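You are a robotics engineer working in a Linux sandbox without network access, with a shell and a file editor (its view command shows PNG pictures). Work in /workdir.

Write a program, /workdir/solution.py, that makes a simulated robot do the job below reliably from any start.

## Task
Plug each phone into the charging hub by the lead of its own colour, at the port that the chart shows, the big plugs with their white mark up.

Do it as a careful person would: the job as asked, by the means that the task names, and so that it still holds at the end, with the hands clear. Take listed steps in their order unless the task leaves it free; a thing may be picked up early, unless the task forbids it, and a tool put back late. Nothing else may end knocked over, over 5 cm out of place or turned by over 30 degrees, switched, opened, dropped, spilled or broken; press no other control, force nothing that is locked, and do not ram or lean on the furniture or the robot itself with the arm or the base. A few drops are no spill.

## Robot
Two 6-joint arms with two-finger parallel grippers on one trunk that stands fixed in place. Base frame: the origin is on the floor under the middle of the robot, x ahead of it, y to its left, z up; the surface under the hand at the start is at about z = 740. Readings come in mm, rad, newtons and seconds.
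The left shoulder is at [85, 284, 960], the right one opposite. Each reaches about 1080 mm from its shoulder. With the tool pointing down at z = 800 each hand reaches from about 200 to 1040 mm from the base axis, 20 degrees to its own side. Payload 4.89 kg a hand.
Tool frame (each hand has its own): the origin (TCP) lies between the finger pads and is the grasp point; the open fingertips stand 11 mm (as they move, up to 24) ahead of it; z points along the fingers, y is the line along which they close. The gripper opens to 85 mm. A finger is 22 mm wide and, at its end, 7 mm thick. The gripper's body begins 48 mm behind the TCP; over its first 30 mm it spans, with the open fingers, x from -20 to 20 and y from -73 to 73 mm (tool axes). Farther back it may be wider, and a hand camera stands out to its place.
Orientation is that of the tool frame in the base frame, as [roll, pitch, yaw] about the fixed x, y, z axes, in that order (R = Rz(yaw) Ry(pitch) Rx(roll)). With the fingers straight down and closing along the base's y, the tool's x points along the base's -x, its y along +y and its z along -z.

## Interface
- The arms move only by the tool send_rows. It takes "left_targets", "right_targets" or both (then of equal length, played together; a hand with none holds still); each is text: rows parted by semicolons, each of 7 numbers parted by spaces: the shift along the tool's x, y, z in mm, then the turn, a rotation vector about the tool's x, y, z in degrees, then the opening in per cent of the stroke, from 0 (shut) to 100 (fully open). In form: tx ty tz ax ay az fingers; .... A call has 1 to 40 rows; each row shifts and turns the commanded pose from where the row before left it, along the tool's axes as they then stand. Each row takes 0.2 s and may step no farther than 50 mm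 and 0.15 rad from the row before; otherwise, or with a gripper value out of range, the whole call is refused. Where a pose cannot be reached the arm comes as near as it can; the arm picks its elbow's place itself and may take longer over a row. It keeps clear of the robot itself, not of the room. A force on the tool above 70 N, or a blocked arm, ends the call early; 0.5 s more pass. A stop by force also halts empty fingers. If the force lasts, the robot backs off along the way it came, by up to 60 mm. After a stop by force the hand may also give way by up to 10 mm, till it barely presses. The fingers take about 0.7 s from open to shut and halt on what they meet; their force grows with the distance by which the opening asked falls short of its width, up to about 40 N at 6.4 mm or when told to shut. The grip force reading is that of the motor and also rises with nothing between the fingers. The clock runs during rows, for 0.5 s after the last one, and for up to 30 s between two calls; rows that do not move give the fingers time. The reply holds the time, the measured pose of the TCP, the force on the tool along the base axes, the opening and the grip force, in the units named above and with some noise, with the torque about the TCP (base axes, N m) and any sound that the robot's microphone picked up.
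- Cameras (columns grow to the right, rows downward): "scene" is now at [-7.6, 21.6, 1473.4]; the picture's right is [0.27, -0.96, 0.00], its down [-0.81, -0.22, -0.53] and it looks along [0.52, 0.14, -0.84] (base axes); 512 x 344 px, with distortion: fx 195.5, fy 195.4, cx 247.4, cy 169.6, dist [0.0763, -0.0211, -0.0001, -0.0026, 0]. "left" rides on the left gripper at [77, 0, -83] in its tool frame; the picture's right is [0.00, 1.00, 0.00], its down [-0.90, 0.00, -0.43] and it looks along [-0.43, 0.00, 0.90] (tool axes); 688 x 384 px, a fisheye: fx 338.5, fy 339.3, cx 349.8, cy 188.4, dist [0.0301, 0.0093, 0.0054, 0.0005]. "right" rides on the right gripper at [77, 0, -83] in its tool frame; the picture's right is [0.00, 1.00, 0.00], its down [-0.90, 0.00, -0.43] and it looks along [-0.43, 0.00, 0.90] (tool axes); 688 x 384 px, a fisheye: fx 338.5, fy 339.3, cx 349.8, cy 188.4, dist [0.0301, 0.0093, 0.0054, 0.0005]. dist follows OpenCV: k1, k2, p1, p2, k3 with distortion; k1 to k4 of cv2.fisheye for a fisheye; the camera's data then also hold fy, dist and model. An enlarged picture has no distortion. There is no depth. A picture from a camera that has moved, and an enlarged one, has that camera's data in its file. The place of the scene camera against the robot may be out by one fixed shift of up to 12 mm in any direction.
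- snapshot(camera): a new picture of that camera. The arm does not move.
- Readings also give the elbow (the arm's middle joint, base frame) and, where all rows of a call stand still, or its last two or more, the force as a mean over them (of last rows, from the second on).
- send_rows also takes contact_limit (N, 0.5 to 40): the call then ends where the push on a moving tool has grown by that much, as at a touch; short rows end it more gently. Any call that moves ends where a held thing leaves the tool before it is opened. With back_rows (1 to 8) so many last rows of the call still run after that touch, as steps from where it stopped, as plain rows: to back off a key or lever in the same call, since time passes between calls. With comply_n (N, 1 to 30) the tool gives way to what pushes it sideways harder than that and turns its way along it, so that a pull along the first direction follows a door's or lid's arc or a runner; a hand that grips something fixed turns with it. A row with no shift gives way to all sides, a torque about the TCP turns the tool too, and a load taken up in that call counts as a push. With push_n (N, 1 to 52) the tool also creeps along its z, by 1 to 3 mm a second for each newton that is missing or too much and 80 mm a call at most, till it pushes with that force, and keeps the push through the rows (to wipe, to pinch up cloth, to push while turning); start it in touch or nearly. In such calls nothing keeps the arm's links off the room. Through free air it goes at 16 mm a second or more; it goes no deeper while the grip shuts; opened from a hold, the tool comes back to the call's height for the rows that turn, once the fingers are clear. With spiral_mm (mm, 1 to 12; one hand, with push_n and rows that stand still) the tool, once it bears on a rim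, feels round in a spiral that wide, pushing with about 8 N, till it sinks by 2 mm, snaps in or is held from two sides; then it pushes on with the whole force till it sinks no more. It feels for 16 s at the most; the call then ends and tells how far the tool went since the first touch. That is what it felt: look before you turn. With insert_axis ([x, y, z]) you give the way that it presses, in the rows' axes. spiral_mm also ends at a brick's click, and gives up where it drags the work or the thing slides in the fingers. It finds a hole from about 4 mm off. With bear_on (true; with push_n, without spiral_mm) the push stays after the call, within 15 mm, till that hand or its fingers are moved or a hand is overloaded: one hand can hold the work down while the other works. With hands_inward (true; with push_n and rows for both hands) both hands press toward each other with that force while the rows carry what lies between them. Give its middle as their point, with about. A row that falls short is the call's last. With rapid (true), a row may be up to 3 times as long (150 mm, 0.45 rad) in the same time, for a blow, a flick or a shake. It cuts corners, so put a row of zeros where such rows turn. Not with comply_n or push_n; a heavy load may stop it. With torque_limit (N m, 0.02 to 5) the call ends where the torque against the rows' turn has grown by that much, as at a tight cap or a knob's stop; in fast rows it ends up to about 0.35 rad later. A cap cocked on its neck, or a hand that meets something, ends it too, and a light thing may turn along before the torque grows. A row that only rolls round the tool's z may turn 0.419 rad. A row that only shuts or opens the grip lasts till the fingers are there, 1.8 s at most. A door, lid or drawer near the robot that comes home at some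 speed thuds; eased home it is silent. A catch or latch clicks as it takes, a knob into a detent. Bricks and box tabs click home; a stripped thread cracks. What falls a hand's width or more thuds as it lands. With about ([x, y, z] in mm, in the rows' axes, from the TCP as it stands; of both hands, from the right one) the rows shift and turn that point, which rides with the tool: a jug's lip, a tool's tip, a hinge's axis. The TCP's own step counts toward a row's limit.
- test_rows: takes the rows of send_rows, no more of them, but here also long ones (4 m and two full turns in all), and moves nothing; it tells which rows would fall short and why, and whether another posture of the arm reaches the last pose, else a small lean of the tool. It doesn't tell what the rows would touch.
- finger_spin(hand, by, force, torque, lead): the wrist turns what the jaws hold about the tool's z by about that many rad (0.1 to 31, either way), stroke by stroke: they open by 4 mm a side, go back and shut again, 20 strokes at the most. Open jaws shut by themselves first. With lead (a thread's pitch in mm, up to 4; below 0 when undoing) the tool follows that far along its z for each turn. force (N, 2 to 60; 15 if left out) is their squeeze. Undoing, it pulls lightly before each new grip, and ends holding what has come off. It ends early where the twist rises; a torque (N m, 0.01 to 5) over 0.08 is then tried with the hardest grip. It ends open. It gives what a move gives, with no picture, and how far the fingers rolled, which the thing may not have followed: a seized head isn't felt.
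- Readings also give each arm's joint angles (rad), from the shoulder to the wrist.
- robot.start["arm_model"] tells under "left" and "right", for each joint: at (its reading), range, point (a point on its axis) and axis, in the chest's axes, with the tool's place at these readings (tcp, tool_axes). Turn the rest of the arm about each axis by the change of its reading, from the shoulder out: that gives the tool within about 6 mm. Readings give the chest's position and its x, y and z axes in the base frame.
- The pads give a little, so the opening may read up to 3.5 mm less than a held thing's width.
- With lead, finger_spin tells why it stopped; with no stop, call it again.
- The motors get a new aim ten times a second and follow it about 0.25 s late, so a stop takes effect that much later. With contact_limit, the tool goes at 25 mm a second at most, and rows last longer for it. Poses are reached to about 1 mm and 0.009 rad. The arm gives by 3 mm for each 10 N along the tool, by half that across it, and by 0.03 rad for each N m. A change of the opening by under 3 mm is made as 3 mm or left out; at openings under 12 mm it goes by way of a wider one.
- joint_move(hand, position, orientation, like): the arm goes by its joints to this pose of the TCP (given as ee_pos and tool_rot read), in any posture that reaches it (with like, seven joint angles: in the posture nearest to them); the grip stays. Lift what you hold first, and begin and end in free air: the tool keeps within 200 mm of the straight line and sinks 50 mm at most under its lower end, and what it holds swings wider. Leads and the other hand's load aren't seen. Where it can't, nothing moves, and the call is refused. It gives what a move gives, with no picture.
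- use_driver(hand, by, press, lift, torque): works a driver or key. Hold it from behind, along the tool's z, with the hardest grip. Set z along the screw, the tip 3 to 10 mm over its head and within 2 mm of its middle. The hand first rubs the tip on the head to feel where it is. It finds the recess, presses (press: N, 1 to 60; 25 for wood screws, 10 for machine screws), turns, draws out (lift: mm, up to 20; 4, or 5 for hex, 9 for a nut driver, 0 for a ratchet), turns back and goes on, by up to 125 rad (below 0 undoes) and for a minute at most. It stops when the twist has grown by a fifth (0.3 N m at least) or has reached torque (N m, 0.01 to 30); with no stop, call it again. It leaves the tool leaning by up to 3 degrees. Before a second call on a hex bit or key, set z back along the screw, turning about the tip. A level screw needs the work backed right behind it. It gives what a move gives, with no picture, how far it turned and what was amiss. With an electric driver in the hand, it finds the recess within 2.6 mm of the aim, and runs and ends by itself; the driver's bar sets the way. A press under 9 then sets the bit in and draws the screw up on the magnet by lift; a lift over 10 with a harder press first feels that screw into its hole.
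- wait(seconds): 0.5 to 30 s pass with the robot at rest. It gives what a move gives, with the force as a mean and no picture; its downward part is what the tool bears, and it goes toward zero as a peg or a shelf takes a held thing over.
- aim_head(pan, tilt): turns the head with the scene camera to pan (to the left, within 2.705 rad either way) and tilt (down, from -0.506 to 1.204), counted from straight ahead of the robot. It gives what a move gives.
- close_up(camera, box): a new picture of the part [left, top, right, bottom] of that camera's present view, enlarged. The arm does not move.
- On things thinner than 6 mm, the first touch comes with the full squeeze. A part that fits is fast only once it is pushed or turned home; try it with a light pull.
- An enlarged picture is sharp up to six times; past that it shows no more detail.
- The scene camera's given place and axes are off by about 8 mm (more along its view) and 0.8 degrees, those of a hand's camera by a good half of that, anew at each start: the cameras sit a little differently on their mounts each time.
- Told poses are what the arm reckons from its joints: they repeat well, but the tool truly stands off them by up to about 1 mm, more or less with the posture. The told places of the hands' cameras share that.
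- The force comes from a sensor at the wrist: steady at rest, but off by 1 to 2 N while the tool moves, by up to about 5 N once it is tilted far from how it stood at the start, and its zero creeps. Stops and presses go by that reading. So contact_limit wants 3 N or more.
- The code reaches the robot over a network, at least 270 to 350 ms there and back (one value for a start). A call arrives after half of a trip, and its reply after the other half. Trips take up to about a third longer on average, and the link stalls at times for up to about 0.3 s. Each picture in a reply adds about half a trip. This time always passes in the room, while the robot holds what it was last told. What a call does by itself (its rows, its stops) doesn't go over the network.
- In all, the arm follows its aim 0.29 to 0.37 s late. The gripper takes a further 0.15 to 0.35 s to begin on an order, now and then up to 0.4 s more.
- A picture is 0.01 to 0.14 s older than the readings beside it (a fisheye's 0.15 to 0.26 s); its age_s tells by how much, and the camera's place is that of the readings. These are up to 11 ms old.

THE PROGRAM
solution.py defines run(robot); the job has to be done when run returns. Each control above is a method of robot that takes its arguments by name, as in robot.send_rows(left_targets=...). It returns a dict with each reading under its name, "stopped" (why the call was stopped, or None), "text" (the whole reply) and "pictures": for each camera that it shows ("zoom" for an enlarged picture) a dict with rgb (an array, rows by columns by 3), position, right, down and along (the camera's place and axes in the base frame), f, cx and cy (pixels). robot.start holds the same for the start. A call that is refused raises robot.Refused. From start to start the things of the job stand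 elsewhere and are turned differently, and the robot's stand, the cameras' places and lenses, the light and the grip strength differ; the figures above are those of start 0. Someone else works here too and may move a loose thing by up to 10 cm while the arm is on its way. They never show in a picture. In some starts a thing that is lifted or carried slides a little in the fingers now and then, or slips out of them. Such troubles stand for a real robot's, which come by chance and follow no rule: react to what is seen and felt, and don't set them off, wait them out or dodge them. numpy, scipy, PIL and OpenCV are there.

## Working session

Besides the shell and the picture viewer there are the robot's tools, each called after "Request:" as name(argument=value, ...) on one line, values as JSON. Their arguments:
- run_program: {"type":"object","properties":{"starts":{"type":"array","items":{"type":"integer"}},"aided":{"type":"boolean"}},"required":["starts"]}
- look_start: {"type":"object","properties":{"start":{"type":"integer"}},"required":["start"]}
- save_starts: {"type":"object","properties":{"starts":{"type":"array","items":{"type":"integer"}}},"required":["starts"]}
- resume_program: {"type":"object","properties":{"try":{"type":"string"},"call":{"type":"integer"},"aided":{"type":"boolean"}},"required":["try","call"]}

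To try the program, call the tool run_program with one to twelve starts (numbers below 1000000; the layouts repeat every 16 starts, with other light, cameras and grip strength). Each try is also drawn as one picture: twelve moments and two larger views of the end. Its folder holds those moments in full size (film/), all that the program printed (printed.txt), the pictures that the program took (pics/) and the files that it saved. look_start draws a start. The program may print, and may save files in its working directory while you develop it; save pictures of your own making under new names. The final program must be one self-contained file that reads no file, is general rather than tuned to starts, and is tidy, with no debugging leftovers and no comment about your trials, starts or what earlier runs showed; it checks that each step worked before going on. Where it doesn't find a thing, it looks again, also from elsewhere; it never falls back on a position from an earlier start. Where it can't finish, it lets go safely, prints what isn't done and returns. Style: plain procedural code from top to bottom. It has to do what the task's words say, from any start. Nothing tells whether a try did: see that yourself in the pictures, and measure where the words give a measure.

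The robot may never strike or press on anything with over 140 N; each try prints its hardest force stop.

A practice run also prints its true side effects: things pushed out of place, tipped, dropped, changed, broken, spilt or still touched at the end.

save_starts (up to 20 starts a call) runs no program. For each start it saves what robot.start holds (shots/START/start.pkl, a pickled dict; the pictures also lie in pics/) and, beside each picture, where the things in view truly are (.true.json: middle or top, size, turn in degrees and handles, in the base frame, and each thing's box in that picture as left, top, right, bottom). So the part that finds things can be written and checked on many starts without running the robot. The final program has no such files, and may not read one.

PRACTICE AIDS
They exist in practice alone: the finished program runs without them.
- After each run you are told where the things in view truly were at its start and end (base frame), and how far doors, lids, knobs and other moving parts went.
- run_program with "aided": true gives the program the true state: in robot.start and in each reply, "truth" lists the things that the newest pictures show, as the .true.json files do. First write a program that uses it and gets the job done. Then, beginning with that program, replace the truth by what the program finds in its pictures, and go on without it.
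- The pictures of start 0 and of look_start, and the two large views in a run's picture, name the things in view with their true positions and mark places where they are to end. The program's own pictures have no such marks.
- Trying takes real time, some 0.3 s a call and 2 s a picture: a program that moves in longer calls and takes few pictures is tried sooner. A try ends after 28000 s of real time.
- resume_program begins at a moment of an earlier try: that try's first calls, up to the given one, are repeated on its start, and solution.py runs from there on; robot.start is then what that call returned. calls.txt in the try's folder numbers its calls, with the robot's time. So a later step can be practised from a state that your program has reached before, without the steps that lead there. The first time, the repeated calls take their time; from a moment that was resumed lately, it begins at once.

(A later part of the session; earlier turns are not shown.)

Request:
run_program(starts=[0,2,3,5,7,8,9,10,12,13,14,15])

```text
start 0: the program ran to its end; ended at 1817 s after 782 calls; force stops 0; side effects: none; picture: runs/015_start0/film.png
truly, at the start (base frame, mm): red lead middle [412.0, 190.0, 744.0]; big red plug middle [515.0, 245.0, 745.0], turned -83.0 degrees; small red plug middle [528.0, 160.0, 745.0], turned -84.0 degrees; yellow lead middle [488.0, -110.0, 742.0]; big yellow plug middle [607.0, -95.0, 744.0], turned -105.0 degrees; small yellow plug middle [583.0, -182.0, 744.0], turned -105.0 degrees; blue lead middle [418.0, 316.0, 742.0]; big blue plug middle [494.0, 409.0, 744.0], turned -61.0 degrees; small blue plug middle [537.0, 330.0, 744.0], turned -61.0 degrees; orange lead middle [467.0, 189.0, 743.0]; big orange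 plug middle [584.0, 163.0, 744.0], turned -126.0 degrees; small orange plug middle [530.0, 89.0, 744.0], turned -123.0 degrees; purple lead middle [355.0, -21.0, 742.0]; big purple plug middle [442.0, 60.0, 744.0], turned -69.0 degrees; small purple plug middle [474.0, -24.0, 744.0], turned -69.0 degrees
truly, at the end (base frame, mm): red lead middle [538.0, 239.0, 772.0]; big red plug middle [617.0, 136.0, 772.0], turned -90.0 degrees; small red plug middle [617.0, 340.0, 772.0], turned 90.0 degrees; yellow lead middle [541.0, 162.0, 759.0]; big yellow plug middle [617.0, 64.0, 772.0], turned -90.0 degrees; small yellow plug middle [617.0, 250.0, 772.0], turned 90.0 degrees; blue lead middle [517.0, 56.0, 759.0]; big blue plug middle [616.0, 171.0, 772.0], turned -87.0 degrees; small blue plug middle [617.0, -50.0, 772.0], turned -90.0 degrees; orange lead middle [524.0, -27.0, 758.0]; big orange plug middle [617.0, 100.0, 772.0], turned -89.0 degrees; small orange plug middle [617.0, -140.0, 772.0], turned -91.0 degrees; purple lead middle [526.0, -100.0, 755.0]; big purple plug middle [617.0, 28.0, 772.0], turned -90.0 degrees; small purple plug middle [617.0, -230.0, 772.0], turned -91.0 degrees; boxed phone middle [485.0, -567.0, 748.0], turned 0.0 degrees
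Chart: red 2, orange 3, yellow 4, blue 1, purple 5
All ten plugs are in.
time 1816.9 seated 10 tries {'ora': 8, 'blu': 3, 'red': 9}

start 2: the program ran to its end; ended at 1215 s after 533 calls; force stops 0; side effects: none; picture: runs/015_start2/film.png
truly, at the start (base frame, mm): red lead middle [428.0, 98.0, 742.0]; big red plug middle [545.0, 124.0, 744.0], turned -99.0 degrees; small red plug middle [530.0, 36.0, 744.0], turned -99.0 degrees; yellow lead middle [409.0, -285.0, 743.0]; big yellow plug middle [525.0, -311.0, 745.0], turned -124.0 degrees; small yellow plug middle [474.0, -385.0, 744.0], turned -124.0 degrees; blue lead middle [382.0, 290.0, 742.0]; big blue plug middle [499.0, 264.0, 744.0], turned -125.0 degrees; small blue plug middle [447.0, 190.0, 744.0], turned -125.0 degrees; orange lead middle [382.0, -113.0, 742.0]; big orange plug middle [444.0, -11.0, 744.0], turned -53.0 degrees; small orange plug middle [498.0, -83.0, 744.0], turned -53.0 degrees; purple lead middle [420.0, -258.0, 744.0]; big purple plug middle [506.0, -177.0, 744.0], turned -70.0 degrees; small purple plug middle [541.0, -261.0, 744.0], turned -69.0 degrees
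truly, at the end (base frame, mm): red lead middle [497.0, 141.0, 764.0]; big red plug middle [567.0, 36.0, 772.0], turned -90.0 degrees; small red plug middle [567.0, 240.0, 772.0], turned 90.0 degrees; yellow lead middle [486.0, 75.0, 768.0]; big yellow plug middle [567.0, -36.0, 772.0], turned -90.0 degrees; small yellow plug middle [566.0, 150.0, 771.0], turned 90.0 degrees; blue lead middle [469.0, -38.0, 755.0]; big blue plug middle [567.0, 72.0, 772.0], turned -89.0 degrees; small blue plug middle [567.0, -149.0, 772.0], turned -91.0 degrees; orange lead middle [472.0, -123.0, 755.0]; big orange plug middle [567.0, 0.0, 772.0], turned -90.0 degrees; small orange plug middle [567.0, -239.0, 772.0], turned -91.0 degrees; purple lead middle [476.0, -198.0, 759.0]; big purple plug middle [567.0, -72.0, 772.0], turned -90.0 degrees; small purple plug middle [567.0, -330.0, 772.0], turned -90.0 degrees; boxed phone middle [435.0, -667.0, 748.0], turned 0.0 degrees
Chart: red 2, orange 3, yellow 4, blue 1, purple 5
All ten plugs are in.
time 1215.2 seated 10 tries {'red': 7}

start 3: the program ran to its end; ended at 1694 s after 737 calls; force stops 0; side effects: none; picture: runs/015_start3/film.png
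truly, at the start (base frame, mm): red lead middle [293.0, 137.0, 742.0]; big red plug middle [407.0, 172.0, 744.0], turned -95.0 degrees; small red plug middle [399.0, 82.0, 744.0], turned -95.0 degrees; yellow lead middle [293.0, -168.0, 744.0]; big yellow plug middle [411.0, -144.0, 744.0], turned -100.0 degrees; small yellow plug middle [394.0, -232.0, 744.0], turned -101.0 degrees; blue lead middle [383.0, 250.0, 742.0]; big blue plug middle [494.0, 295.0, 744.0], turned -90.0 degrees; small blue plug middle [493.0, 205.0, 744.0], turned -90.0 degrees; orange lead middle [345.0, 38.0, 742.0]; big orange plug middle [467.0, 61.0, 744.0], turned -107.0 degrees; small orange plug middle [440.0, -25.0, 744.0], turned -107.0 degrees; purple lead middle [354.0, -131.0, 742.0]; big purple plug middle [467.0, -91.0, 744.0], turned -93.0 degrees; small purple plug middle [462.0, -181.0, 744.0], turned -93.0 degrees
truly, at the end (base frame, mm): red lead middle [390.0, 188.0, 762.0]; big red plug middle [517.0, 86.0, 772.0], turned -90.0 degrees; small red plug middle [331.0, 289.0, 752.0], turned 164.0 degrees; yellow lead middle [439.0, 101.0, 755.0]; big yellow plug middle [517.0, 14.0, 772.0], turned -90.0 degrees; small yellow plug middle [517.0, 200.0, 772.0], turned -88.0 degrees; blue lead middle [419.0, 10.0, 755.0]; big blue plug middle [517.0, 122.0, 772.0], turned -90.0 degrees; small blue plug middle [517.0, -100.0, 772.0], turned -91.0 degrees; orange lead middle [423.0, -75.0, 755.0]; big orange plug middle [517.0, 50.0, 772.0], turned -90.0 degrees; small orange plug middle [517.0, -190.0, 772.0], turned -91.0 degrees; purple lead middle [426.0, -150.0, 757.0]; big purple plug middle [517.0, -22.0, 772.0], turned -89.0 degrees; small purple plug middle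 [517.0, -279.0, 772.0], turned -91.0 degrees; boxed phone middle [385.0, -617.0, 748.0], turned 0.0 degrees
Chart: red 2, orange 3, yellow 4, blue 1, purple 5
Not plugged in: small red
time 1694.1 seated 9 tries {'red': 16}

start 5: the program ran to its end; ended at 2710 s after 1224 calls; force stops 0; side effects: none; picture: runs/015_start5/film.png
truly, at the start (base frame, mm): red lead middle [315.0, 139.0, 742.0]; big red plug middle [421.0, 193.0, 744.0], turned -85.0 degrees; small red plug middle [429.0, 103.0, 744.0], turned -85.0 degrees; yellow lead middle [300.0, -300.0, 742.0]; big yellow plug middle [416.0, -270.0, 744.0], turned -98.0 degrees; small yellow plug middle [403.0, -360.0, 744.0], turned -98.0 degrees; blue lead middle [317.0, 269.0, 742.0]; big blue plug middle [424.0, 322.0, 744.0], turned -86.0 degrees; small blue plug middle [430.0, 232.0, 744.0], turned -86.0 degrees; orange lead middle [336.0, 36.0, 742.0]; big orange plug middle [454.0, 66.0, 744.0], turned -97.0 degrees; small orange plug middle [437.0, -23.0, 744.0], turned -95.0 degrees; purple lead middle [264.0, -37.0, 743.0]; big purple plug middle [377.0, -2.0, 745.0], turned -97.0 degrees; small purple plug middle [372.0, -94.0, 744.0], turned -96.0 degrees; cable packet middle [535.0, -622.0, 750.0], turned -2.0 degrees
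truly, at the end (base frame, mm): red lead middle [450.0, 193.0, 766.0]; big red plug middle [517.0, 86.0, 772.0], turned -90.0 degrees; small red plug middle [517.0, 290.0, 772.0], turned 90.0 degrees; yellow lead middle [441.0, 126.0, 768.0]; big yellow plug middle [517.0, 14.0, 772.0], turned -90.0 degrees; small yellow plug middle [517.0, 200.0, 772.0], turned 90.0 degrees; blue lead middle [419.0, 8.0, 755.0]; big blue plug middle [517.0, 122.0, 772.0], turned -89.0 degrees; small blue plug middle [517.0, -100.0, 771.0], turned -91.0 degrees; orange lead middle [432.0, -74.0, 763.0]; big orange plug middle [517.0, 50.0, 772.0], turned -90.0 degrees; small orange plug middle [516.0, -189.0, 772.0], turned 88.0 degrees; purple lead middle [426.0, -151.0, 756.0]; big purple plug middle [517.0, -22.0, 772.0], turned -89.0 degrees; small purple plug middle [517.0, -280.0, 772.0], turned -91.0 degrees; boxed phone middle [385.0, -617.0, 748.0], turned 0.0 degrees
Chart: red 2, orange 3, yellow 4, blue 1, purple 5
All ten plugs are in.
time 2710.2 seated 10 tries {'ora': 7, 'red': 14, 'yel': 14, 'pur': 4}

start 7: the program ran to its end; ended at 1741 s after 750 calls; force stops 0; side effects: none; picture: runs/015_start7/film.png
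truly, at the start (base frame, mm): red lead middle [354.0, 238.0, 742.0]; big red plug middle [472.0, 216.0, 744.0], turned -123.0 degrees; small red plug middle [423.0, 140.0, 744.0], turned -123.0 degrees; yellow lead middle [284.0, -120.0, 739.0]; big yellow plug middle [393.0, -70.0, 744.0], turned -88.0 degrees; small yellow plug middle [395.0, -164.0, 745.0], turned -88.0 degrees; blue lead middle [414.0, 294.0, 742.0]; big blue plug middle [497.0, 324.0, 744.0], turned -66.0 degrees; small blue plug middle [534.0, 242.0, 744.0], turned -66.0 degrees; orange lead middle [379.0, 91.0, 742.0]; big orange plug middle [502.0, 108.0, 744.0], turned -110.0 degrees; small orange plug middle [472.0, 23.0, 744.0], turned -110.0 degrees; purple lead middle [430.0, -178.0, 742.0]; big purple plug middle [529.0, -111.0, 744.0], turned -78.0 degrees; small purple plug middle [547.0, -199.0, 744.0], turned -78.0 degrees
truly, at the end (base frame, mm): red lead middle [498.0, 243.0, 766.0]; big red plug middle [567.0, 136.0, 772.0], turned -90.0 degrees; small red plug middle [567.0, 340.0, 772.0], turned 90.0 degrees; yellow lead middle [437.0, -84.0, 761.0]; big yellow plug middle [330.0, -204.0, 749.0], turned 126.0 degrees; small yellow plug middle [479.0, 75.0, 751.0], turned -126.0 degrees; blue lead middle [475.0, 81.0, 757.0]; big blue plug middle [567.0, 172.0, 772.0], turned -89.0 degrees; small blue plug middle [567.0, -50.0, 772.0], turned -90.0 degrees; orange lead middle [472.0, -25.0, 755.0]; big orange plug middle [567.0, 100.0, 772.0], turned -90.0 degrees; small orange plug middle [567.0, -140.0, 772.0], turned -91.0 degrees; purple lead middle [476.0, -100.0, 755.0]; big purple plug middle [567.0, 28.0, 772.0], turned -90.0 degrees; small purple plug middle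 [567.0, -230.0, 772.0], turned -91.0 degrees; boxed phone middle [435.0, -567.0, 748.0], turned 0.0 degrees
Chart: red 2, orange 3, yellow 4, blue 1, purple 5
Not plugged in: big yellow, small yellow
time 1740.8 seated 8 tries {'yel': 16}

start 8: the program ran to its end; ended at 1524 s after 686 calls; force stops 0; side effects: none; picture: runs/015_start8/film.png
truly, at the start (base frame, mm): red lead middle [301.0, 54.0, 745.0]; big red plug middle [411.0, 106.0, 744.0], turned -87.0 degrees; small red plug middle [412.0, 15.0, 745.0], turned -84.0 degrees; yellow lead middle [358.0, -292.0, 742.0]; big yellow plug middle [466.0, -240.0, 744.0], turned -86.0 degrees; small yellow plug middle [472.0, -330.0, 744.0], turned -86.0 degrees; blue lead middle [375.0, 307.0, 742.0]; big blue plug middle [493.0, 326.0, 744.0], turned -103.0 degrees; small blue plug middle [472.0, 238.0, 744.0], turned -103.0 degrees; orange lead middle [371.0, -20.0, 744.0]; big orange plug middle [480.0, 27.0, 744.0], turned -90.0 degrees; small orange plug middle [483.0, -63.0, 744.0], turned -90.0 degrees; purple lead middle [365.0, -41.0, 742.0]; big purple plug middle [498.0, -22.0, 744.0], turned -95.0 degrees; small purple plug middle [448.0, -104.0, 744.0], turned -100.0 degrees
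truly, at the end (base frame, mm): red lead middle [451.0, 190.0, 765.0]; big red plug middle [517.0, 86.0, 772.0], turned -90.0 degrees; small red plug middle [517.0, 290.0, 772.0], turned 91.0 degrees; yellow lead middle [443.0, 110.0, 765.0]; big yellow plug middle [517.0, 14.0, 772.0], turned -90.0 degrees; small yellow plug middle [517.0, 200.0, 772.0], turned 90.0 degrees; blue lead middle [419.0, 11.0, 755.0]; big blue plug middle [517.0, 122.0, 772.0], turned -90.0 degrees; small blue plug middle [517.0, -100.0, 772.0], turned -91.0 degrees; orange lead middle [422.0, -69.0, 755.0]; big orange plug middle [517.0, 50.0, 772.0], turned -90.0 degrees; small orange plug middle [517.0, -190.0, 772.0], turned -91.0 degrees; purple lead middle [426.0, -149.0, 758.0]; big purple plug middle [517.0, -22.0, 772.0], turned -90.0 degrees; small purple plug middle [517.0, -280.0, 772.0], turned -90.0 degrees; boxed phone middle [385.0, -617.0, 748.0], turned 0.0 degrees
Chart: red 2, orange 3, yellow 4, blue 1, purple 5
All ten plugs are in.
time 1523.6 seated 10 tries {'pur': 14}

start 9: the program ran to its end; ended at 1497 s after 633 calls; force stops 0; side effects: none; picture: runs/015_start9/film.png
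truly, at the start (base frame, mm): red lead middle [292.0, 158.0, 742.0]; big red plug middle [409.0, 185.0, 744.0], turned -99.0 degrees; small red plug middle [394.0, 96.0, 744.0], turned -99.0 degrees; yellow lead middle [306.0, -171.0, 744.0]; big yellow plug middle [416.0, -141.0, 744.0], turned -103.0 degrees; small yellow plug middle [413.0, -236.0, 744.0], turned -101.0 degrees; blue lead middle [381.0, 307.0, 742.0]; big blue plug middle [479.0, 376.0, 744.0], turned -77.0 degrees; small blue plug middle [498.0, 288.0, 744.0], turned -77.0 degrees; orange lead middle [370.0, 115.0, 743.0]; big orange plug middle [486.0, 146.0, 744.0], turned -97.0 degrees; small orange plug middle [475.0, 57.0, 744.0], turned -97.0 degrees; purple lead middle [271.0, -76.0, 742.0]; big purple plug middle [387.0, -71.0, 744.0], turned -110.0 degrees; small purple plug middle [359.0, -164.0, 744.0], turned -112.0 degrees
truly, at the end (base frame, mm): red lead middle [452.0, 200.0, 764.0]; big red plug middle [517.0, 86.0, 772.0], turned -91.0 degrees; small red plug middle [517.0, 290.0, 772.0], turned 90.0 degrees; yellow lead middle [432.0, 131.0, 771.0]; big yellow plug middle [517.0, 14.0, 772.0], turned -90.0 degrees; small yellow plug middle [517.0, 200.0, 772.0], turned 90.0 degrees; blue lead middle [419.0, 8.0, 757.0]; big blue plug middle [517.0, 122.0, 772.0], turned -90.0 degrees; small blue plug middle [517.0, -100.0, 772.0], turned -91.0 degrees; orange lead middle [423.0, -70.0, 754.0]; big orange plug middle [517.0, 50.0, 772.0], turned -90.0 degrees; small orange plug middle [517.0, -190.0, 772.0], turned -91.0 degrees; purple lead middle [426.0, -154.0, 755.0]; big purple plug middle [517.0, -22.0, 772.0], turned -89.0 degrees; small purple plug middle [517.0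, -280.0, 772.0], turned -91.0 degrees; boxed phone middle [385.0, -617.0, 748.0], turned 0.0 degrees
Chart: red 2, orange 3, yellow 4, blue 1, purple 5
All ten plugs are in.
time 1497.3 seated 10 tries {'yel': 11}

start 10: the program ran to its end; ended at 1804 s after 826 calls; force stops 0; side effects: none; picture: runs/015_start10/film.png
truly, at the start (base frame, mm): red lead middle [298.0, 113.0, 744.0]; big red plug middle [420.0, 100.0, 745.0], turned -119.0 degrees; small red plug middle [365.0, 12.0, 745.0], turned -121.0 degrees; yellow lead middle [260.0, -218.0, 742.0]; big yellow plug middle [380.0, -213.0, 744.0], turned -110.0 degrees; small yellow plug middle [349.0, -298.0, 744.0], turned -110.0 degrees; blue lead middle [351.0, 182.0, 743.0]; big blue plug middle [411.0, 285.0, 744.0], turned -52.0 degrees; small blue plug middle [466.0, 214.0, 744.0], turned -52.0 degrees; orange lead middle [353.0, 6.0, 742.0]; big orange plug middle [465.0, 47.0, 744.0], turned -92.0 degrees; small orange plug middle [462.0, -43.0, 744.0], turned -92.0 degrees; purple lead middle [282.0, -113.0, 742.0]; big purple plug middle [391.0, -63.0, 744.0], turned -87.0 degrees; small purple plug middle [395.0, -153.0, 744.0], turned -87.0 degrees
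truly, at the end (base frame, mm): red lead middle [436.0, 199.0, 767.0]; big red plug middle [517.0, 86.0, 772.0], turned -91.0 degrees; small red plug middle [515.0, 288.0, 773.0], turned -84.0 degrees; yellow lead middle [434.0, 109.0, 773.0]; big yellow plug middle [517.0, 14.0, 772.0], turned -90.0 degrees; small yellow plug middle [517.0, 199.0, 772.0], turned -88.0 degrees; blue lead middle [224.0, 112.0, 733.0]; big blue plug middle [301.0, 203.0, 744.0], turned 147.0 degrees; small blue plug middle [298.0, 148.0, 745.0], turned 123.0 degrees; orange lead middle [420.0, -76.0, 759.0]; big orange plug middle [516.0, 49.0, 772.0], turned -86.0 degrees; small orange plug middle [517.0, -190.0, 772.0], turned -90.0 degrees; purple lead middle [425.0, -150.0, 758.0]; big purple plug middle [517.0, -22.0, 772.0], turned -90.0 degrees; small purple plug middle [517.0, -280.0, 772.0], turned -90.0 degrees; boxed phone middle [385.0, -617.0, 748.0], turned 0.0 degrees
Chart: red 2, orange 3, yellow 4, blue 1, purple 5
Not plugged in: small red, big blue, small blue
time 1803.8 seated 7 tries {'ora': 3, 'red': 7, 'pur': 3, 'blu': 16}

start 12: the program ran to its end; ended at 1163 s after 489 calls; force stops 0; side effects: none; picture: runs/015_start12/film.png
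truly, at the start (base frame, mm): red lead middle [426.0, 220.0, 743.0]; big red plug middle [548.0, 224.0, 744.0], turned -115.0 degrees; small red plug middle [510.0, 143.0, 744.0], turned -115.0 degrees; yellow lead middle [346.0, -105.0, 742.0]; big yellow plug middle [465.0, -97.0, 744.0], turned -108.0 degrees; small yellow plug middle [436.0, -182.0, 744.0], turned -108.0 degrees; blue lead middle [341.0, 221.0, 742.0]; big blue plug middle [440.0, 288.0, 744.0], turned -78.0 degrees; small blue plug middle [458.0, 200.0, 744.0], turned -78.0 degrees; orange lead middle [400.0, 47.0, 742.0]; big orange plug middle [513.0, 83.0, 744.0], turned -95.0 degrees; small orange plug middle [506.0, -7.0, 744.0], turned -95.0 degrees; purple lead middle [401.0, 32.0, 742.0]; big purple plug middle [520.0, 37.0, 744.0], turned -109.0 degrees; small purple plug middle [490.0, -48.0, 744.0], turned -110.0 degrees
truly, at the end (base frame, mm): red lead middle [503.0, 251.0, 765.0]; big red plug middle [567.0, 136.0, 772.0], turned -90.0 degrees; small red plug middle [567.0, 340.0, 772.0], turned 90.0 degrees; yellow lead middle [499.0, 157.0, 768.0]; big yellow plug middle [567.0, 64.0, 772.0], turned -90.0 degrees; small yellow plug middle [567.0, 250.0, 772.0], turned 90.0 degrees; blue lead middle [468.0, 60.0, 756.0]; big blue plug middle [566.0, 171.0, 772.0], turned -88.0 degrees; small blue plug middle [567.0, -50.0, 772.0], turned -90.0 degrees; orange lead middle [472.0, -20.0, 754.0]; big orange plug middle [567.0, 100.0, 772.0], turned -89.0 degrees; small orange plug middle [567.0, -140.0, 772.0], turned -91.0 degrees; purple lead middle [476.0, -103.0, 755.0]; big purple plug middle [567.0, 28.0, 772.0], turned -89.0 degrees; small purple plug middle [567.0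, -230.0, 772.0], turned -91.0 degrees; boxed phone middle [435.0, -567.0, 748.0], turned 0.0 degrees
Chart: red 2, orange 3, yellow 4, blue 1, purple 5
All ten plugs are in.
time 1162.4 seated 10 tries {'blu': 3, 'yel': 3}

start 13: the program ran to its end; ended at 2526 s after 1129 calls; force stops 0; side effects: none; picture: runs/015_start13/film.png
truly, at the start (base frame, mm): red lead middle [284.0, 128.0, 744.0]; big red plug middle [397.0, 167.0, 744.0], turned -93.0 degrees; small red plug middle [392.0, 77.0, 744.0], turned -93.0 degrees; yellow lead middle [361.0, -250.0, 742.0]; big yellow plug middle [480.0, -233.0, 744.0], turned -103.0 degrees; small yellow plug middle [458.0, -320.0, 744.0], turned -104.0 degrees; blue lead middle [323.0, 185.0, 742.0]; big blue plug middle [437.0, 222.0, 744.0], turned -94.0 degrees; small blue plug middle [430.0, 132.0, 744.0], turned -94.0 degrees; orange lead middle [365.0, -13.0, 742.0]; big orange plug middle [468.0, 48.0, 744.0], turned -81.0 degrees; small orange plug middle [481.0, -41.0, 744.0], turned -81.0 degrees; purple lead middle [385.0, -148.0, 742.0]; big purple plug middle [493.0, -98.0, 744.0], turned -86.0 degrees; small purple plug middle [498.0, -188.0, 744.0], turned -87.0 degrees
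truly, at the end (base frame, mm): red lead middle [386.0, -199.0, 765.0]; big red plug middle [296.0, -313.0, 752.0], turned 140.0 degrees; small red plug middle [434.0, -34.0, 750.0], turned 169.0 degrees; yellow lead middle [272.0, -23.0, 701.0]; big yellow plug middle [231.0, -37.0, 538.0], turned 6.0 degrees; small yellow plug middle [416.0, 31.0, 749.0], turned -98.0 degrees; blue lead middle [419.0, 10.0, 755.0]; big blue plug middle [517.0, 122.0, 772.0], turned -89.0 degrees; small blue plug middle [517.0, -100.0, 772.0], turned -91.0 degrees; orange lead middle [421.0, -75.0, 754.0]; big orange plug middle [516.0, 49.0, 772.0], turned -86.0 degrees; small orange plug middle [517.0, -190.0, 772.0], turned -91.0 degrees; purple lead middle [426.0, -151.0, 756.0]; big purple plug middle [517.0, -22.0, 772.0], turned -90.0 degrees; small purple plug middle [517.0, -280.0, 772.0], turned -91.0 degrees; boxed phone middle [385.0, -617.0, 748.0], turned 0.0 degrees
Chart: red 2, orange 3, yellow 4, blue 1, purple 5
Not plugged in: big red, small red, big yellow, small yellow
time 2525.8 seated 6 tries {'ora': 3, 'red': 16, 'yel': 16}

start 14: the program ran to its end; ended at 996 s after 424 calls; force stops 0; side effects: none; picture: runs/015_start14/film.png
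truly, at the start (base frame, mm): red lead middle [317.0, 214.0, 742.0]; big red plug middle [434.0, 187.0, 744.0], turned -125.0 degrees; small red plug middle [382.0, 113.0, 744.0], turned -125.0 degrees; yellow lead middle [371.0, -309.0, 742.0]; big yellow plug middle [488.0, -282.0, 744.0], turned -99.0 degrees; small yellow plug middle [474.0, -370.0, 744.0], turned -99.0 degrees; blue lead middle [319.0, 305.0, 744.0]; big blue plug middle [438.0, 330.0, 744.0], turned -96.0 degrees; small blue plug middle [419.0, 257.0, 744.0], turned -92.0 degrees; orange lead middle [361.0, 59.0, 742.0]; big orange plug middle [484.0, 61.0, 744.0], turned -116.0 degrees; small orange plug middle [445.0, -20.0, 744.0], turned -116.0 degrees; purple lead middle [317.0, -144.0, 742.0]; big purple plug middle [429.0, -102.0, 744.0], turned -91.0 degrees; small purple plug middle [427.0, -192.0, 744.0], turned -91.0 degrees; cable packet middle [535.0, -622.0, 750.0], turned -2.0 degrees
truly, at the end (base frame, mm): red lead middle [433.0, 196.0, 771.0]; big red plug middle [517.0, 86.0, 772.0], turned -90.0 degrees; small red plug middle [517.0, 290.0, 772.0], turned -90.0 degrees; yellow lead middle [440.0, 113.0, 767.0]; big yellow plug middle [517.0, 14.0, 772.0], turned -90.0 degrees; small yellow plug middle [517.0, 200.0, 772.0], turned 90.0 degrees; blue lead middle [419.0, 16.0, 756.0]; big blue plug middle [517.0, 122.0, 772.0], turned -90.0 degrees; small blue plug middle [517.0, -100.0, 772.0], turned -90.0 degrees; orange lead middle [422.0, -75.0, 755.0]; big orange plug middle [517.0, 50.0, 772.0], turned -89.0 degrees; small orange plug middle [517.0, -190.0, 772.0], turned -90.0 degrees; purple lead middle [427.0, -150.0, 757.0]; big purple plug middle [517.0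, -22.0, 772.0], turned -90.0 degrees; small purple plug middle [517.0, -280.0, 772.0], turned -90.0 degrees; boxed phone middle [385.0, -617.0, 748.0], turned 0.0 degrees
Chart: red 2, orange 3, yellow 4, blue 1, purple 5
All ten plugs are in.
time 996.1 seated 10 tries {}

start 15: the program ran to its end; ended at 1712 s after 736 calls; force stops 0; side effects: none; picture: runs/015_start15/film.png
truly, at the start (base frame, mm): red lead middle [285.0, 12.0, 742.0]; big red plug middle [378.0, 88.0, 744.0], turned -73.0 degrees; small red plug middle [404.0, 2.0, 744.0], turned -73.0 degrees; yellow lead middle [390.0, -308.0, 742.0]; big yellow plug middle [481.0, -230.0, 744.0], turned -71.0 degrees; small yellow plug middle [509.0, -315.0, 744.0], turned -71.0 degrees; blue lead middle [364.0, 234.0, 742.0]; big blue plug middle [432.0, 332.0, 744.0], turned -57.0 degrees; small blue plug middle [481.0, 256.0, 744.0], turned -57.0 degrees; orange lead middle [337.0, 122.0, 744.0]; big orange plug middle [449.0, 165.0, 744.0], turned -93.0 degrees; small orange plug middle [444.0, 75.0, 744.0], turned -93.0 degrees; purple lead middle [386.0, -97.0, 742.0]; big purple plug middle [503.0, -71.0, 744.0], turned -100.0 degrees; small purple plug middle [487.0, -160.0, 744.0], turned -100.0 degrees
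truly, at the end (base frame, mm): red lead middle [292.0, 124.0, 746.0]; big red plug middle [374.0, 275.0, 748.0], turned -5.0 degrees; small red plug middle [304.0, -49.0, 747.0], turned 179.0 degrees; yellow lead middle [428.0, 105.0, 771.0]; big yellow plug middle [517.0, 14.0, 772.0], turned -90.0 degrees; small yellow plug middle [517.0, 199.0, 772.0], turned 92.0 degrees; blue lead middle [419.0, 18.0, 756.0]; big blue plug middle [517.0, 122.0, 772.0], turned -90.0 degrees; small blue plug middle [517.0, -99.0, 772.0], turned -92.0 degrees; orange lead middle [423.0, -73.0, 755.0]; big orange plug middle [517.0, 50.0, 772.0], turned -89.0 degrees; small orange plug middle [517.0, -190.0, 772.0], turned -90.0 degrees; purple lead middle [426.0, -151.0, 758.0]; big purple plug middle [517.0, -22.0, 772.0], turned -90.0 degrees; small purple plug middle [517.0, -280.0, 772.0], turned -91.0 degrees; boxed phone middle [385.0, -617.0, 748.0], turned 0.0 degrees
Chart: red 2, orange 3, yellow 4, blue 1, purple 5
Not plugged in: big red, small red
time 1711.8 seated 8 tries {'red': 16, 'pur': 3}
```

```bash
cd /workdir; cat > steps.py <<'EOF'
import sys,re
def num(s): return " ".join("%d"%round(float(x)) for x in re.findall(r"-?\d+\.?\d*",s))
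for run in sys.argv[1].split(","):
    lo=float(sys.argv[2]) if len(sys.argv)>2 else 0; hi=float(sys.argv[3]) if len(sys.argv)>3 else 1e9
    print("==",run); cur=None; sv=0
    out=[]
    for l in open("runs/%s/dev.txt"%run):
        m=re.match(r"\s*([\d.]+) (.*)",l)
        if not m: out.append([0,l.rstrip()]); continue
        t=float(m[1]); s=m[2].strip()
        if s.startswith("survey"): sv=s.split()[1]
        elif s.startswith(">> handle"):
            m=re.search(r"\(\((\w+) (\w+)\) <\[(.*?)\] \[(.*?)\]",s); cur=[t,"%d m%s %s.%s [%s %s]"%(t,sv,m[1][:3],m[2][0],num(m[3]).rsplit(" ",1)[0],num(m[4]).split()[0])]; out.append(cur)
        elif cur is None: continue
        elif s.startswith("inspect"):
            m=re.search(r"\((\w)\w+ \w+\) -> (None|\((\w)\w+ <\[(.*?)\] \[(.*?)\])",s)
            cur[1]+=" %s:"%m[1].upper()+("NOTSEEN" if m[2]=="None" else "%s z%s %s"%(m[3],num(m[4]).split()[2],num(m[5])))
        elif s.startswith("measure_socket") and s.endswith("None"): cur[1]+=" NOSOCKET"
        elif s.startswith("choose_hold"):
            m=re.search(r"turn:([-\d.]+), back:([-\d.]+), ready:(\w)\w+, clutter:([\d.]+), back_out:([\d.]+)",s)
            cur[1]+=" NOHOLD" if not m else " h(b%d%s%s%s%s)"%(float(m[2])," rdy"*(m[3]=="T")," t%d"%float(m[1])*(float(m[1])!=0)," c%d"%float(m[4])*(float(m[4])>0)," bo%d"%float(m[5])*(float(m[5])>0))
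        elif s.startswith("grip") and s.endswith("None"): cur[1]+=" NOGRIP"
        elif s.startswith("expect"): m=re.search(r"<\[(.*?)\] \[(.*?)\]",s); cur[1]+=" far[%s %s]"%(num(m[1]).rsplit(" ",1)[0],num(m[2]).split()[0])
        elif s.startswith("hang") and s.endswith("False"): cur[1]+=" NOHANG"
        elif s.startswith("pay_out") and s.endswith("False"): cur[1]+=" NOPAY"
        elif s.startswith("held_pose") and s.endswith("None"): cur[1]+=" NOHELD"
        elif s.startswith("push_home"): cur[1]+=" push"+s.split()[-1][0]
        elif s.startswith("carry") and not s.endswith("None"): cur[1]+=" CARRYSTOP"
        elif s.startswith(">> lay_down"): m=re.findall(r"<\[(.*?)\] \[(.*?)\]",s)[-1]; cur[1]+=" lay[%s %s]"%(num(m[0]).rsplit(" ",1)[0],num(m[1]).split()[0])
        elif s.startswith("is_seated"):
            m=re.search(r"\((\w+) (\w+)\)\) -> (\w+)",s); me=cur[1].split()[2]=="%s.%s"%(m[1][:3],m[2][0])
            if m[3]=="False": cur[1]+=" UNSEATED(%s.%s)"%(m[1][:3],m[2][0])
            elif me: cur[1]+=" IN"
        elif s.startswith("mv") and " 7.0 " in s and "limit" in s: cur[1]+=" LIFTSTOP"
        elif s.startswith("mv") and "stopped" in s and "limit" not in s: cur[1]+=" STOP(%s)"%s[s.index("stopped")+24:][:40]
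        for w in ("pop","thud"):
            if "heard" in s and w in s and cur: cur[1]+=" "+w.upper()
    for t,s in out:
        if lo<=t<=hi or t==0: print(s)
EOF
python3 steps.py 015_start3,015_start7,015_start15 | cut -c1-170
```

```text
== 015_start3
79 m0 yel.b [-118 -194 -10] R:b z5 -10 0 0 h(b2 rdy) far[-226 -285 -85] pushT IN
182 m1 yel.s [-227 -300 -80] R:s z4 -80 0 0 h(b2 rdy) pushT IN
269 m2 ora.b [-63 10 -20] R:b z5 -17 0 0 h(b2 rdy) far[-151 -290 -65] pushT IN
373 m3 ora.s [-136 -295 -80] R:s z4 -82 -2 1 h(b2 rdy) pushT IN
439 m4 pur.b [-56 -140 -10] R:b z5 -11 0 0 h(b2 rdy) far[-242 -287 -105] pushT IN
537 m5 pur.s [-244 -306 -100] R:s z4 -103 0 0 h(b2 rdy) pushT IN
611 m6 blu.b [-35 245 0] L:b z3 0 0 0 h(b2 rdy) far[-242 -143 -105] pushT IN
713 m7 blu.s [-248 -162 -100] R:s z4 -103 0 0 h(b2 rdy) pushT IN
804 m11 red.b [-120 123 0] L:b z3 -5 0 0 h(b2 rdy) far[-230 273 95] pushT IN
910 m12 red.s [-222 276 70] R:s z7 72 0 -85 h(b2 t-90) NOGRIP
939 m13 red.s [-221 274 70] R:s z7 72 0 -85 h(b2 t-90) NOGRIP
957 m14 red.s [-221 273 70] R:s z7 72 0 -85 h(b2 t-90) NOGRIP
975 m15 red.s [-221 274 70] R:s z7 72 0 -85 h(b2 t-90) NOGRIP
992 m16 red.b [-13 36 0] L:b z30 0 -1 0 h(b25) POP far[-94 -73 75] lay[-236 -362 -120] CARRYSTOP
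1120 m17 red.b [-242 -363 -140] L:b z6 -136 -18 0 h(b2 rdy) NOGRIP
1141 m18 red.b [-243 -364 -140] L:b z6 -136 -18 0 h(b2 rdy) NOGRIP
1162 m19 red.s [-141 -80 140] L:s z9 141 -1 -31 h(b85 c1 bo50) far[-151 122 65] lay[-229 -192 -100]
1258 m20 red.b [-213 -191 -80] L:s z10 -79 -32 -69
1275 m21 red.b [-172 98 100] L:b z4 81 -8 0 h(b2 t-180)
1290 m22 red.s [-212 -191 -80] L:s z11 -79 -32 -69 h(b2 t-90) far[-104 157 45] lay[-252 -56 -30] THUD
1373 m23 red.b [-200 156 40] L:b z7 44 -18 0 h(b2 rdy) far[-230 273 95] pushT IN
1471 m24 red.s [-209 287 80] L:s z6 75 3 -76 h(b2 t-90) lay[-180 270 72]
1527 m25 red.s [-206 268 70] L:s z5 66 0 -72 h(b2 t-90) lay[-180 260 73]
1577 m26 red.s [-191 262 50] L:s z9 53 -20 -48 h(b2 t-90) lay[-180 260 73]
== 015_start7
80 m0 pur.b [-51 -209 10] R:b z6 12 0 0 h(b2 rdy) far[-214 -333 -85] pushT IN
182 m1 pur.s [-207 -344 -90] R:s z4 -92 -2 2 h(b2 rdy) pushT IN
254 m2 ora.b [-77 10 -20] R:b z5 -19 0 0 h(b2 rdy) far[-91 -230 -65] pushT IN
356 m3 ora.s [-78 -240 -60] R:s z4 -63 -2 1 h(b2 rdy) pushT IN
421 m4 blu.b [-81 228 30] L:b z3 24 0 0 h(b2 rdy) far[-242 -95 -105] pushT IN
525 m5 blu.s [-278 -96 -90] R:s z4 -87 -1 2 h(b2 rdy) pushT IN
604 m6 red.b [-107 119 -30] L:b z4 -33 0 0 h(b2 rdy) far[-194 225 95] pushT IN
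708 m7 red.s [-176 254 100] L:s z3 100 0 -1 h(b2 rdy) pushT IN
777 m8 yel.b [-186 -166 0] L:b z4 -4 0 0 h(b2 rdy) far[-230 201 95] pushT IN
879 m9 yel.s [-216 222 100] L:s z7 101 -6 -41 h(b2 t-90) lay[-210 220 76]
936 m10 yel.s [-228 237 90] L:s z6 86 -7 -89 h(b2 t-90) lay[-210 220 76]
987 m11 yel.s [-229 238 80] L:s z6 79 -8 -77 h(b2 t-90) lay[-210 220 76]
1037 m12 yel.s [-223 238 70] L:s z6 75 -7 90 h(b2 t90) lay[-210 220 76]
1083 m13 yel.b [-13 -36 0] L:b z31 -1 0 0 h(b25) POP far[-94 -1 75] lay[-236 -290 -120] CARRYSTOP
1205 m14 yel.b [-238 -294 -170] L:b z10 -147 -26 0 h(b2 rdy) NOGRIP
1232 m15 yel.b [-238 -295 -170] L:b z10 -147 -26 0 h(b2 rdy) NOGRIP
1258 m16 yel.s [-93 -10 60] L:s z8 56 -9 -75 h(b-7 t-90) far[-116 265 45] lay[-264 52 -30] CARRYSTOP
1343 m17 yel.b [-240 261 30] L:b z5 38 -7 0 h(b2 rdy) far[-230 201 95] pushT IN
1442 m18 yel.s [-202 232 100] L:s z9 101 -23 -27 h(b2 rdy) NOGRIP
1463 m19 yel.s [-203 233 100] L:s z10 101 -23 -27 h(b2 rdy) NOGRIP
1484 m20 yel.s [-203 233 100] L:s z10 101 -23 -27 h(b2 rdy) NOGRIP
1506 m21 yel.s [-203 233 100] L:s z9 101 -23 -27 h(b2 rdy) NOGRIP
1527 m22 yel.b [-13 -36 0] L:b z32 0 -1 0 h(b25) POP far[-106 -13 75] lay[-248 -302 -120] CARRYSTOP
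1649 m23 yel.b [-252 -303 -160] L:b z8 -144 -21 0 h(b2 rdy) NOGRIP
== 015_start15
77 m0 ora.b [-80 116 0] L:b z3 -3 0 -1 h(b2 rdy) far[-238 -237 -85] pushT IN
184 m1 ora.s [-235 -255 -100] L:s z1 -100 0 1 h(b2 rdy) pushT IN
253 m2 red.b [-153 41 20] L:b z2 17 0 0 h(b2 rdy) far[-230 273 95] pushT IN
352 m3 red.s [-224 295 100] R:s z8 96 -3 -75 h(b2 t-90) lay[-210 290 76]
414 m4 red.s [-231 307 90] R:s z8 84 -5 87 h(b2 t90) NOGRIP
433 m5 red.s [-231 306 90] R:s z8 84 -5 87 h(b2 t90) NOGRIP
452 m6 red.s [-231 307 90] R:s z8 84 -5 87 h(b2 t90) NOGRIP
470 m7 red.b [-13 36 0] L:b z29 0 0 -1 h(b2 rdy) POP far[-230 273 95] pushT IN
574 m8 red.s [-214 299 90] R:s z10 93 -6 -49 h(b2 t-90) lay[-210 290 76]
630 m9 red.s [-230 305 80] R:s z8 82 -8 -90 h(b2 t-90) NOGRIP
647 m10 blu.b [-96 283 30] R:b z5 33 0 0 h(b2 rdy) far[-242 25 -105] pushT IN
744 m11 blu.s [-248 3 -100] R:s z4 -98 -1 3 h(b2 rdy) pushT IN
816 m12 yel.b [-50 -279 20] R:b z5 19 0 0 h(b2 rdy) far[-245 98 115] pushT IN
916 m13 yel.s [-237 125 120] L:s z1 123 0 -2 h(b2 rdy) pushF pushT IN
998 m14 pur.b [-27 -120 -10] R:b z5 -10 0 0 h(b16) far[-94 167 75] lay[-236 -122 -120]
1095 m15 pur.b [-236 -127 -130] R:b z9 -131 -18 0 h(b2 rdy) far[-242 -287 -105] pushT IN
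1193 m16 pur.s [-249 -302 -100] R:s z4 -103 0 2 h(b2 rdy) pushT IN
1263 m17 red.s [-285 288 100] R:s z5 103 1 1 h(b77 c0) NOGRIP
1279 m18 red.s [-285 288 100] R:s z5 103 1 1 h(b77 c0) NOGRIP
1295 m19 red.b [-13 36 0] L:b z29 0 0 -1 h(b25) POP far[-94 -61 75] lay[-236 -350 -120] CARRYSTOP
1421 m20 red.b [-239 -356 -130] L:b z7 -126 -17 8 h(b2 rdy) NOGRIP
1439 m21 red.b [-240 -356 -130] L:b z7 -126 -17 8 h(b2 rdy) NOGRIP
1457 m22 red.s [-123 -61 80] L:s z3 79 -10 -1 h(b97 c1 bo50) far[-151 146 65] lay[-229 -168 -100]
1547 m23 red.b [-180 132 100] L:b z6 94 0 89 h(b2 t90)
1562 m24 red.s [-198 -161 -80] L:s z4 -76 0 31 h(b2 rdy) far[-151 218 65] lay[-229 -96 -100]
```

```bash
cd /workdir && python3 steps.py 015_start0,015_start8,015_start9,015_start10,015_start2,015_start12 | grep -v "z[0-9] -*[0-9]* -*[0-9] -*[0-9] h(b[24] rdy)\( far\[[-0-9 ]*\]\)* pushT IN$" | cut -c1-150
```

```text
== 015_start0
360 m3 ora.s [-232 -123 -40] R:s z14 -61 -50 0 h(b-12) lay[-230 -60 -100]
422 m4 ora.s [-217 -98 -50] R:s z17 -64 -60 9 h(b-16 c1) NOGRIP
456 m5 ora.s [-216 -99 -50] R:s z17 -64 -60 9 h(b-16 c13) NOGRIP
491 m6 ora.s [-216 -99 -50] R:NOTSEEN
517 m7 ora.b [-13 0 0] NOSOCKET R:b z32 0 0 0 h(b2 rdy) POP far[-94 -73 75] lay[-236 -362 -120]
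629 m8 ora.b [-238 -366 -140] R:b z11 -127 -22 0 h(b2 rdy) far[-242 -155 -105] pushT IN
739 m9 ora.s [-252 -150 -100] R:s z8 -99 -18 1 h(b2 rdy) pushT IN
1160 m14 red.b [-274 -88 -120] R:b z10 -119 0 -42 h(b2 t-90)
1182 m15 red.s [-116 -35 10] R:s z4 6 0 1 h(b8 rdy bo26) far[-214 -87 85] LIFTSTOP LIFTSTOP LIFTSTOP LIFTSTOP NOHANG lay[-116 -35 10]
1256 m16 red.b [-273 -89 -120] R:b z10 -119 0 -48 h(b2 t-90)
1272 m17 red.s [-117 -35 10] R:s z4 9 1 1 h(b8 rdy bo27) far[-214 -87 85] LIFTSTOP POP lay[-179 -408 -80] UNSEATED(blu.s)
1472 m19 red.b [-181 -410 -80] R:s z6 -79 -7 1
1489 m20 red.b [-213 -83 130] R:b z5 49 0 1 h(b2 t-180)
1505 m21 red.s [-181 -409 -80] R:s z6 -79 -7 2 h(b2 rdy) far[-214 -207 85] lay[-201 -404 100]
== 015_start8
681 m7 pur.s [-256 -315 -100] L:s z2 -103 0 -4 h(b2 rdy) NOGRIP
704 m8 pur.s [-256 -315 -100] L:s z2 -103 0 -4 h(b2 rdy) NOGRIP
722 m9 pur.s [-256 -315 -100] L:s z2 -103 0 -4 h(b2 rdy) NOGRIP
740 m10 pur.s [-257 -317 -100] L:s z2 -103 0 -3 h(b2 rdy) NOGRIP
758 m11 pur.b [-13 -72 0] NOSOCKET R:b z32 0 0 0 h(b4 rdy) POP far[-94 167 75] lay[-236 -122 -120]
894 m12 pur.b [-235 -123 -130] R:b z6 -129 -7 0 h(b2 rdy) far[-242 -287 -105] STOP(hand): the held thing left the tool; the) NOHANG
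1213 m16 pur.s [-255 -311 -100] L:s z2 -104 0 -4 h(b2 rdy) NOGRIP
1230 m17 pur.s [-256 -312 -100] L:s z2 -104 0 -4 h(b2 rdy) NOGRIP
1248 m18 pur.s [-255 -311 -100] L:s z2 -104 0 -4 h(b2 rdy) NOGRIP
1265 m19 pur.s [-255 -311 -100] L:s z2 -104 0 -4 h(b2 rdy) NOGRIP
1282 m20 pur.b [-13 -72 0] R:b z32 0 0 0 h(b4 rdy) POP far[-242 -287 -105] pushT IN
== 015_start9
356 m3 yel.s [-247 196 110] L:s z5 115 0 -90 h(b2 t-90) lay[-230 170 84]
419 m4 yel.s [-310 122 160] L:s z-2 162 -12 40 h(b57) NOGRIP
445 m5 yel.s [-310 122 160] L:s z-2 162 -12 40 h(b57) NOGRIP
472 m6 yel.s [-310 122 160] L:s z-2 162 -12 40 h(b57) NOGRIP
498 m7 yel.b [-13 -36 0] NOSOCKET L:b z31 0 0 0 h(b2 rdy) POP far[-94 -109 75] lay[-236 -398 -120]
608 m8 yel.b [-236 -401 -130] L:b z5 -127 -6 0 h(b2 rdy) NOGRIP
633 m9 yel.b [-236 -401 -130] L:b z6 -127 -6 0 h(b2 rdy) NOGRIP
1183 m16 yel.s [-90 -80 60] R:s z7 63 0 26 h(b-16) far[-151 86 65] lay[-229 -228 -100]
1273 m17 yel.b [-165 111 70] R:b z6 67 -4 0 h(b2 rdy) far[-230 201 95] pushF pushT IN
1380 m18 yel.s [-205 223 120] R:s z7 114 0 -30 h(b2 rdy) pushT IN
== 015_start10
334 m3 red.s [-238 240 130] R:s z6 131 -1 -90 h(b-7 t-90) NOGRIP
361 m4 red.s [-238 240 130] R:s z6 131 -1 -90 h(b-7 t-90) NOGRIP
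382 m5 red.s [-238 240 130] R:s z7 131 -1 -90 h(b-7 t-90) NOGRIP
404 m6 red.s [-237 239 130] R:s z6 131 -1 -90 h(b-7 t-90) NOGRIP
425 m7 red.b [-13 36 0] R:b z32 0 -2 0 h(b2 rdy) POP far[-56 -193 -45] pushT IN
774 m11 pur.b [-141 -115 0] R:b z5 2 0 0 h(b2 rdy) far[-242 -287 -105] LIFTSTOP LIFTSTOP LIFTSTOP LIFTSTOP NOHANG lay[-141 -115 0]
847 m12 pur.b [-142 -115 0] R:b z4 -5 0 0 h(b2 rdy) far[-242 -287 -105] POP THUD pushT IN UNSEATED(ora.s)
1092 m15 blu.b [-132 251 50] L:b z2 44 1 180 h(b2 t180)
1113 m16 blu.s [-85 196 -10] L:s z1 -8 0 0 h(b-16) far[-151 -10 65] lay[-207 -200 80] CARRYSTOP
1191 m17 blu.b [-207 -185 50] L:s z9 63 22 -18
1206 m18 blu.b [-191 -134 70] L:b z2 75 2 180 h(b2 t180)
1221 m19 blu.s [-207 -185 50] L:s z9 63 22 -18 h(b2 rdy bo15) NOGRIP
1250 m20 blu.b [-191 -133 70] L:b z2 75 2 -180 h(b2 t-180)
1265 m21 blu.s [-206 -183 50] L:s z9 63 22 -18 h(b-7 bo16) LIFTSTOP far[-116 253 45] lay[-233 95 60]
1349 m22 blu.b [-232 99 40] L:s z2 40 -2 -1
1363 m23 blu.b [-233 144 60] L:b z2 58 0 180 h(b2 t180)
1378 m24 blu.s [-232 99 40] L:s z1 40 -3 -4 h(b2 rdy) far[-116 253 45] lay[-233 95 60]
1457 m25 blu.b [-228 154 60] L:b z2 57 0 180 h(b2 t180)
1472 m26 blu.s [-229 99 30] L:s z2 33 -4 -4 h(b2 rdy) far[-116 253 45] lay[-233 95 60]
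1551 m27 blu.b [-229 154 60] L:b z2 57 0 180 h(b2 t180)
1566 m28 blu.s [-229 100 30] L:s z2 34 -4 -1 h(b2 rdy) far[-116 253 45] lay[-233 95 60]
1644 m29 blu.b [-228 155 60] L:b z2 57 0 180 h(b2 t180)
1660 m30 blu.s [-230 100 30] L:s z1 33 -4 -4 h(b2 rdy) far[-116 253 45] lay[-233 95 60] UNSEATED(red.s)
== 015_start2
529 m5 red.s [-215 289 100] L:s z6 98 -8 -11 h(b2 rdy) NOGRIP
558 m6 red.s [-215 289 100] L:s z6 98 -8 -10 h(b2 rdy) NOGRIP
582 m7 red.s [-215 289 100] L:s z6 98 -8 -10 h(b2 rdy) NOGRIP
613 m8 red.s [-215 289 100] L:s z6 98 -8 -10 h(b8 rdy) NOGRIP
644 m9 red.b [-13 36 0] L:b z32 -1 -1 -1 h(b4 rdy) POP far[-194 225 95] pushT IN
925 m12 yel.s [-209 223 100] L:s z7 100 -7 10 h(b2 rdy) pushF pushT IN
== 015_start12
81 m0 pur.b [-59 -63 -20] R:b z4 -19 0 0 h(b2 rdy) far[-226 -321 -85] pushF pushT IN
423 m4 blu.b [-139 189 10] L:b z2 12 0 0 h(b-16) far[-94 -73 75] lay[-236 -362 -120]
862 m9 yel.b [-113 -194 -10] R:b z4 -18 0 0 h(b53 bo50) far[-94 -73 75] lay[-236 -362 -120]
```

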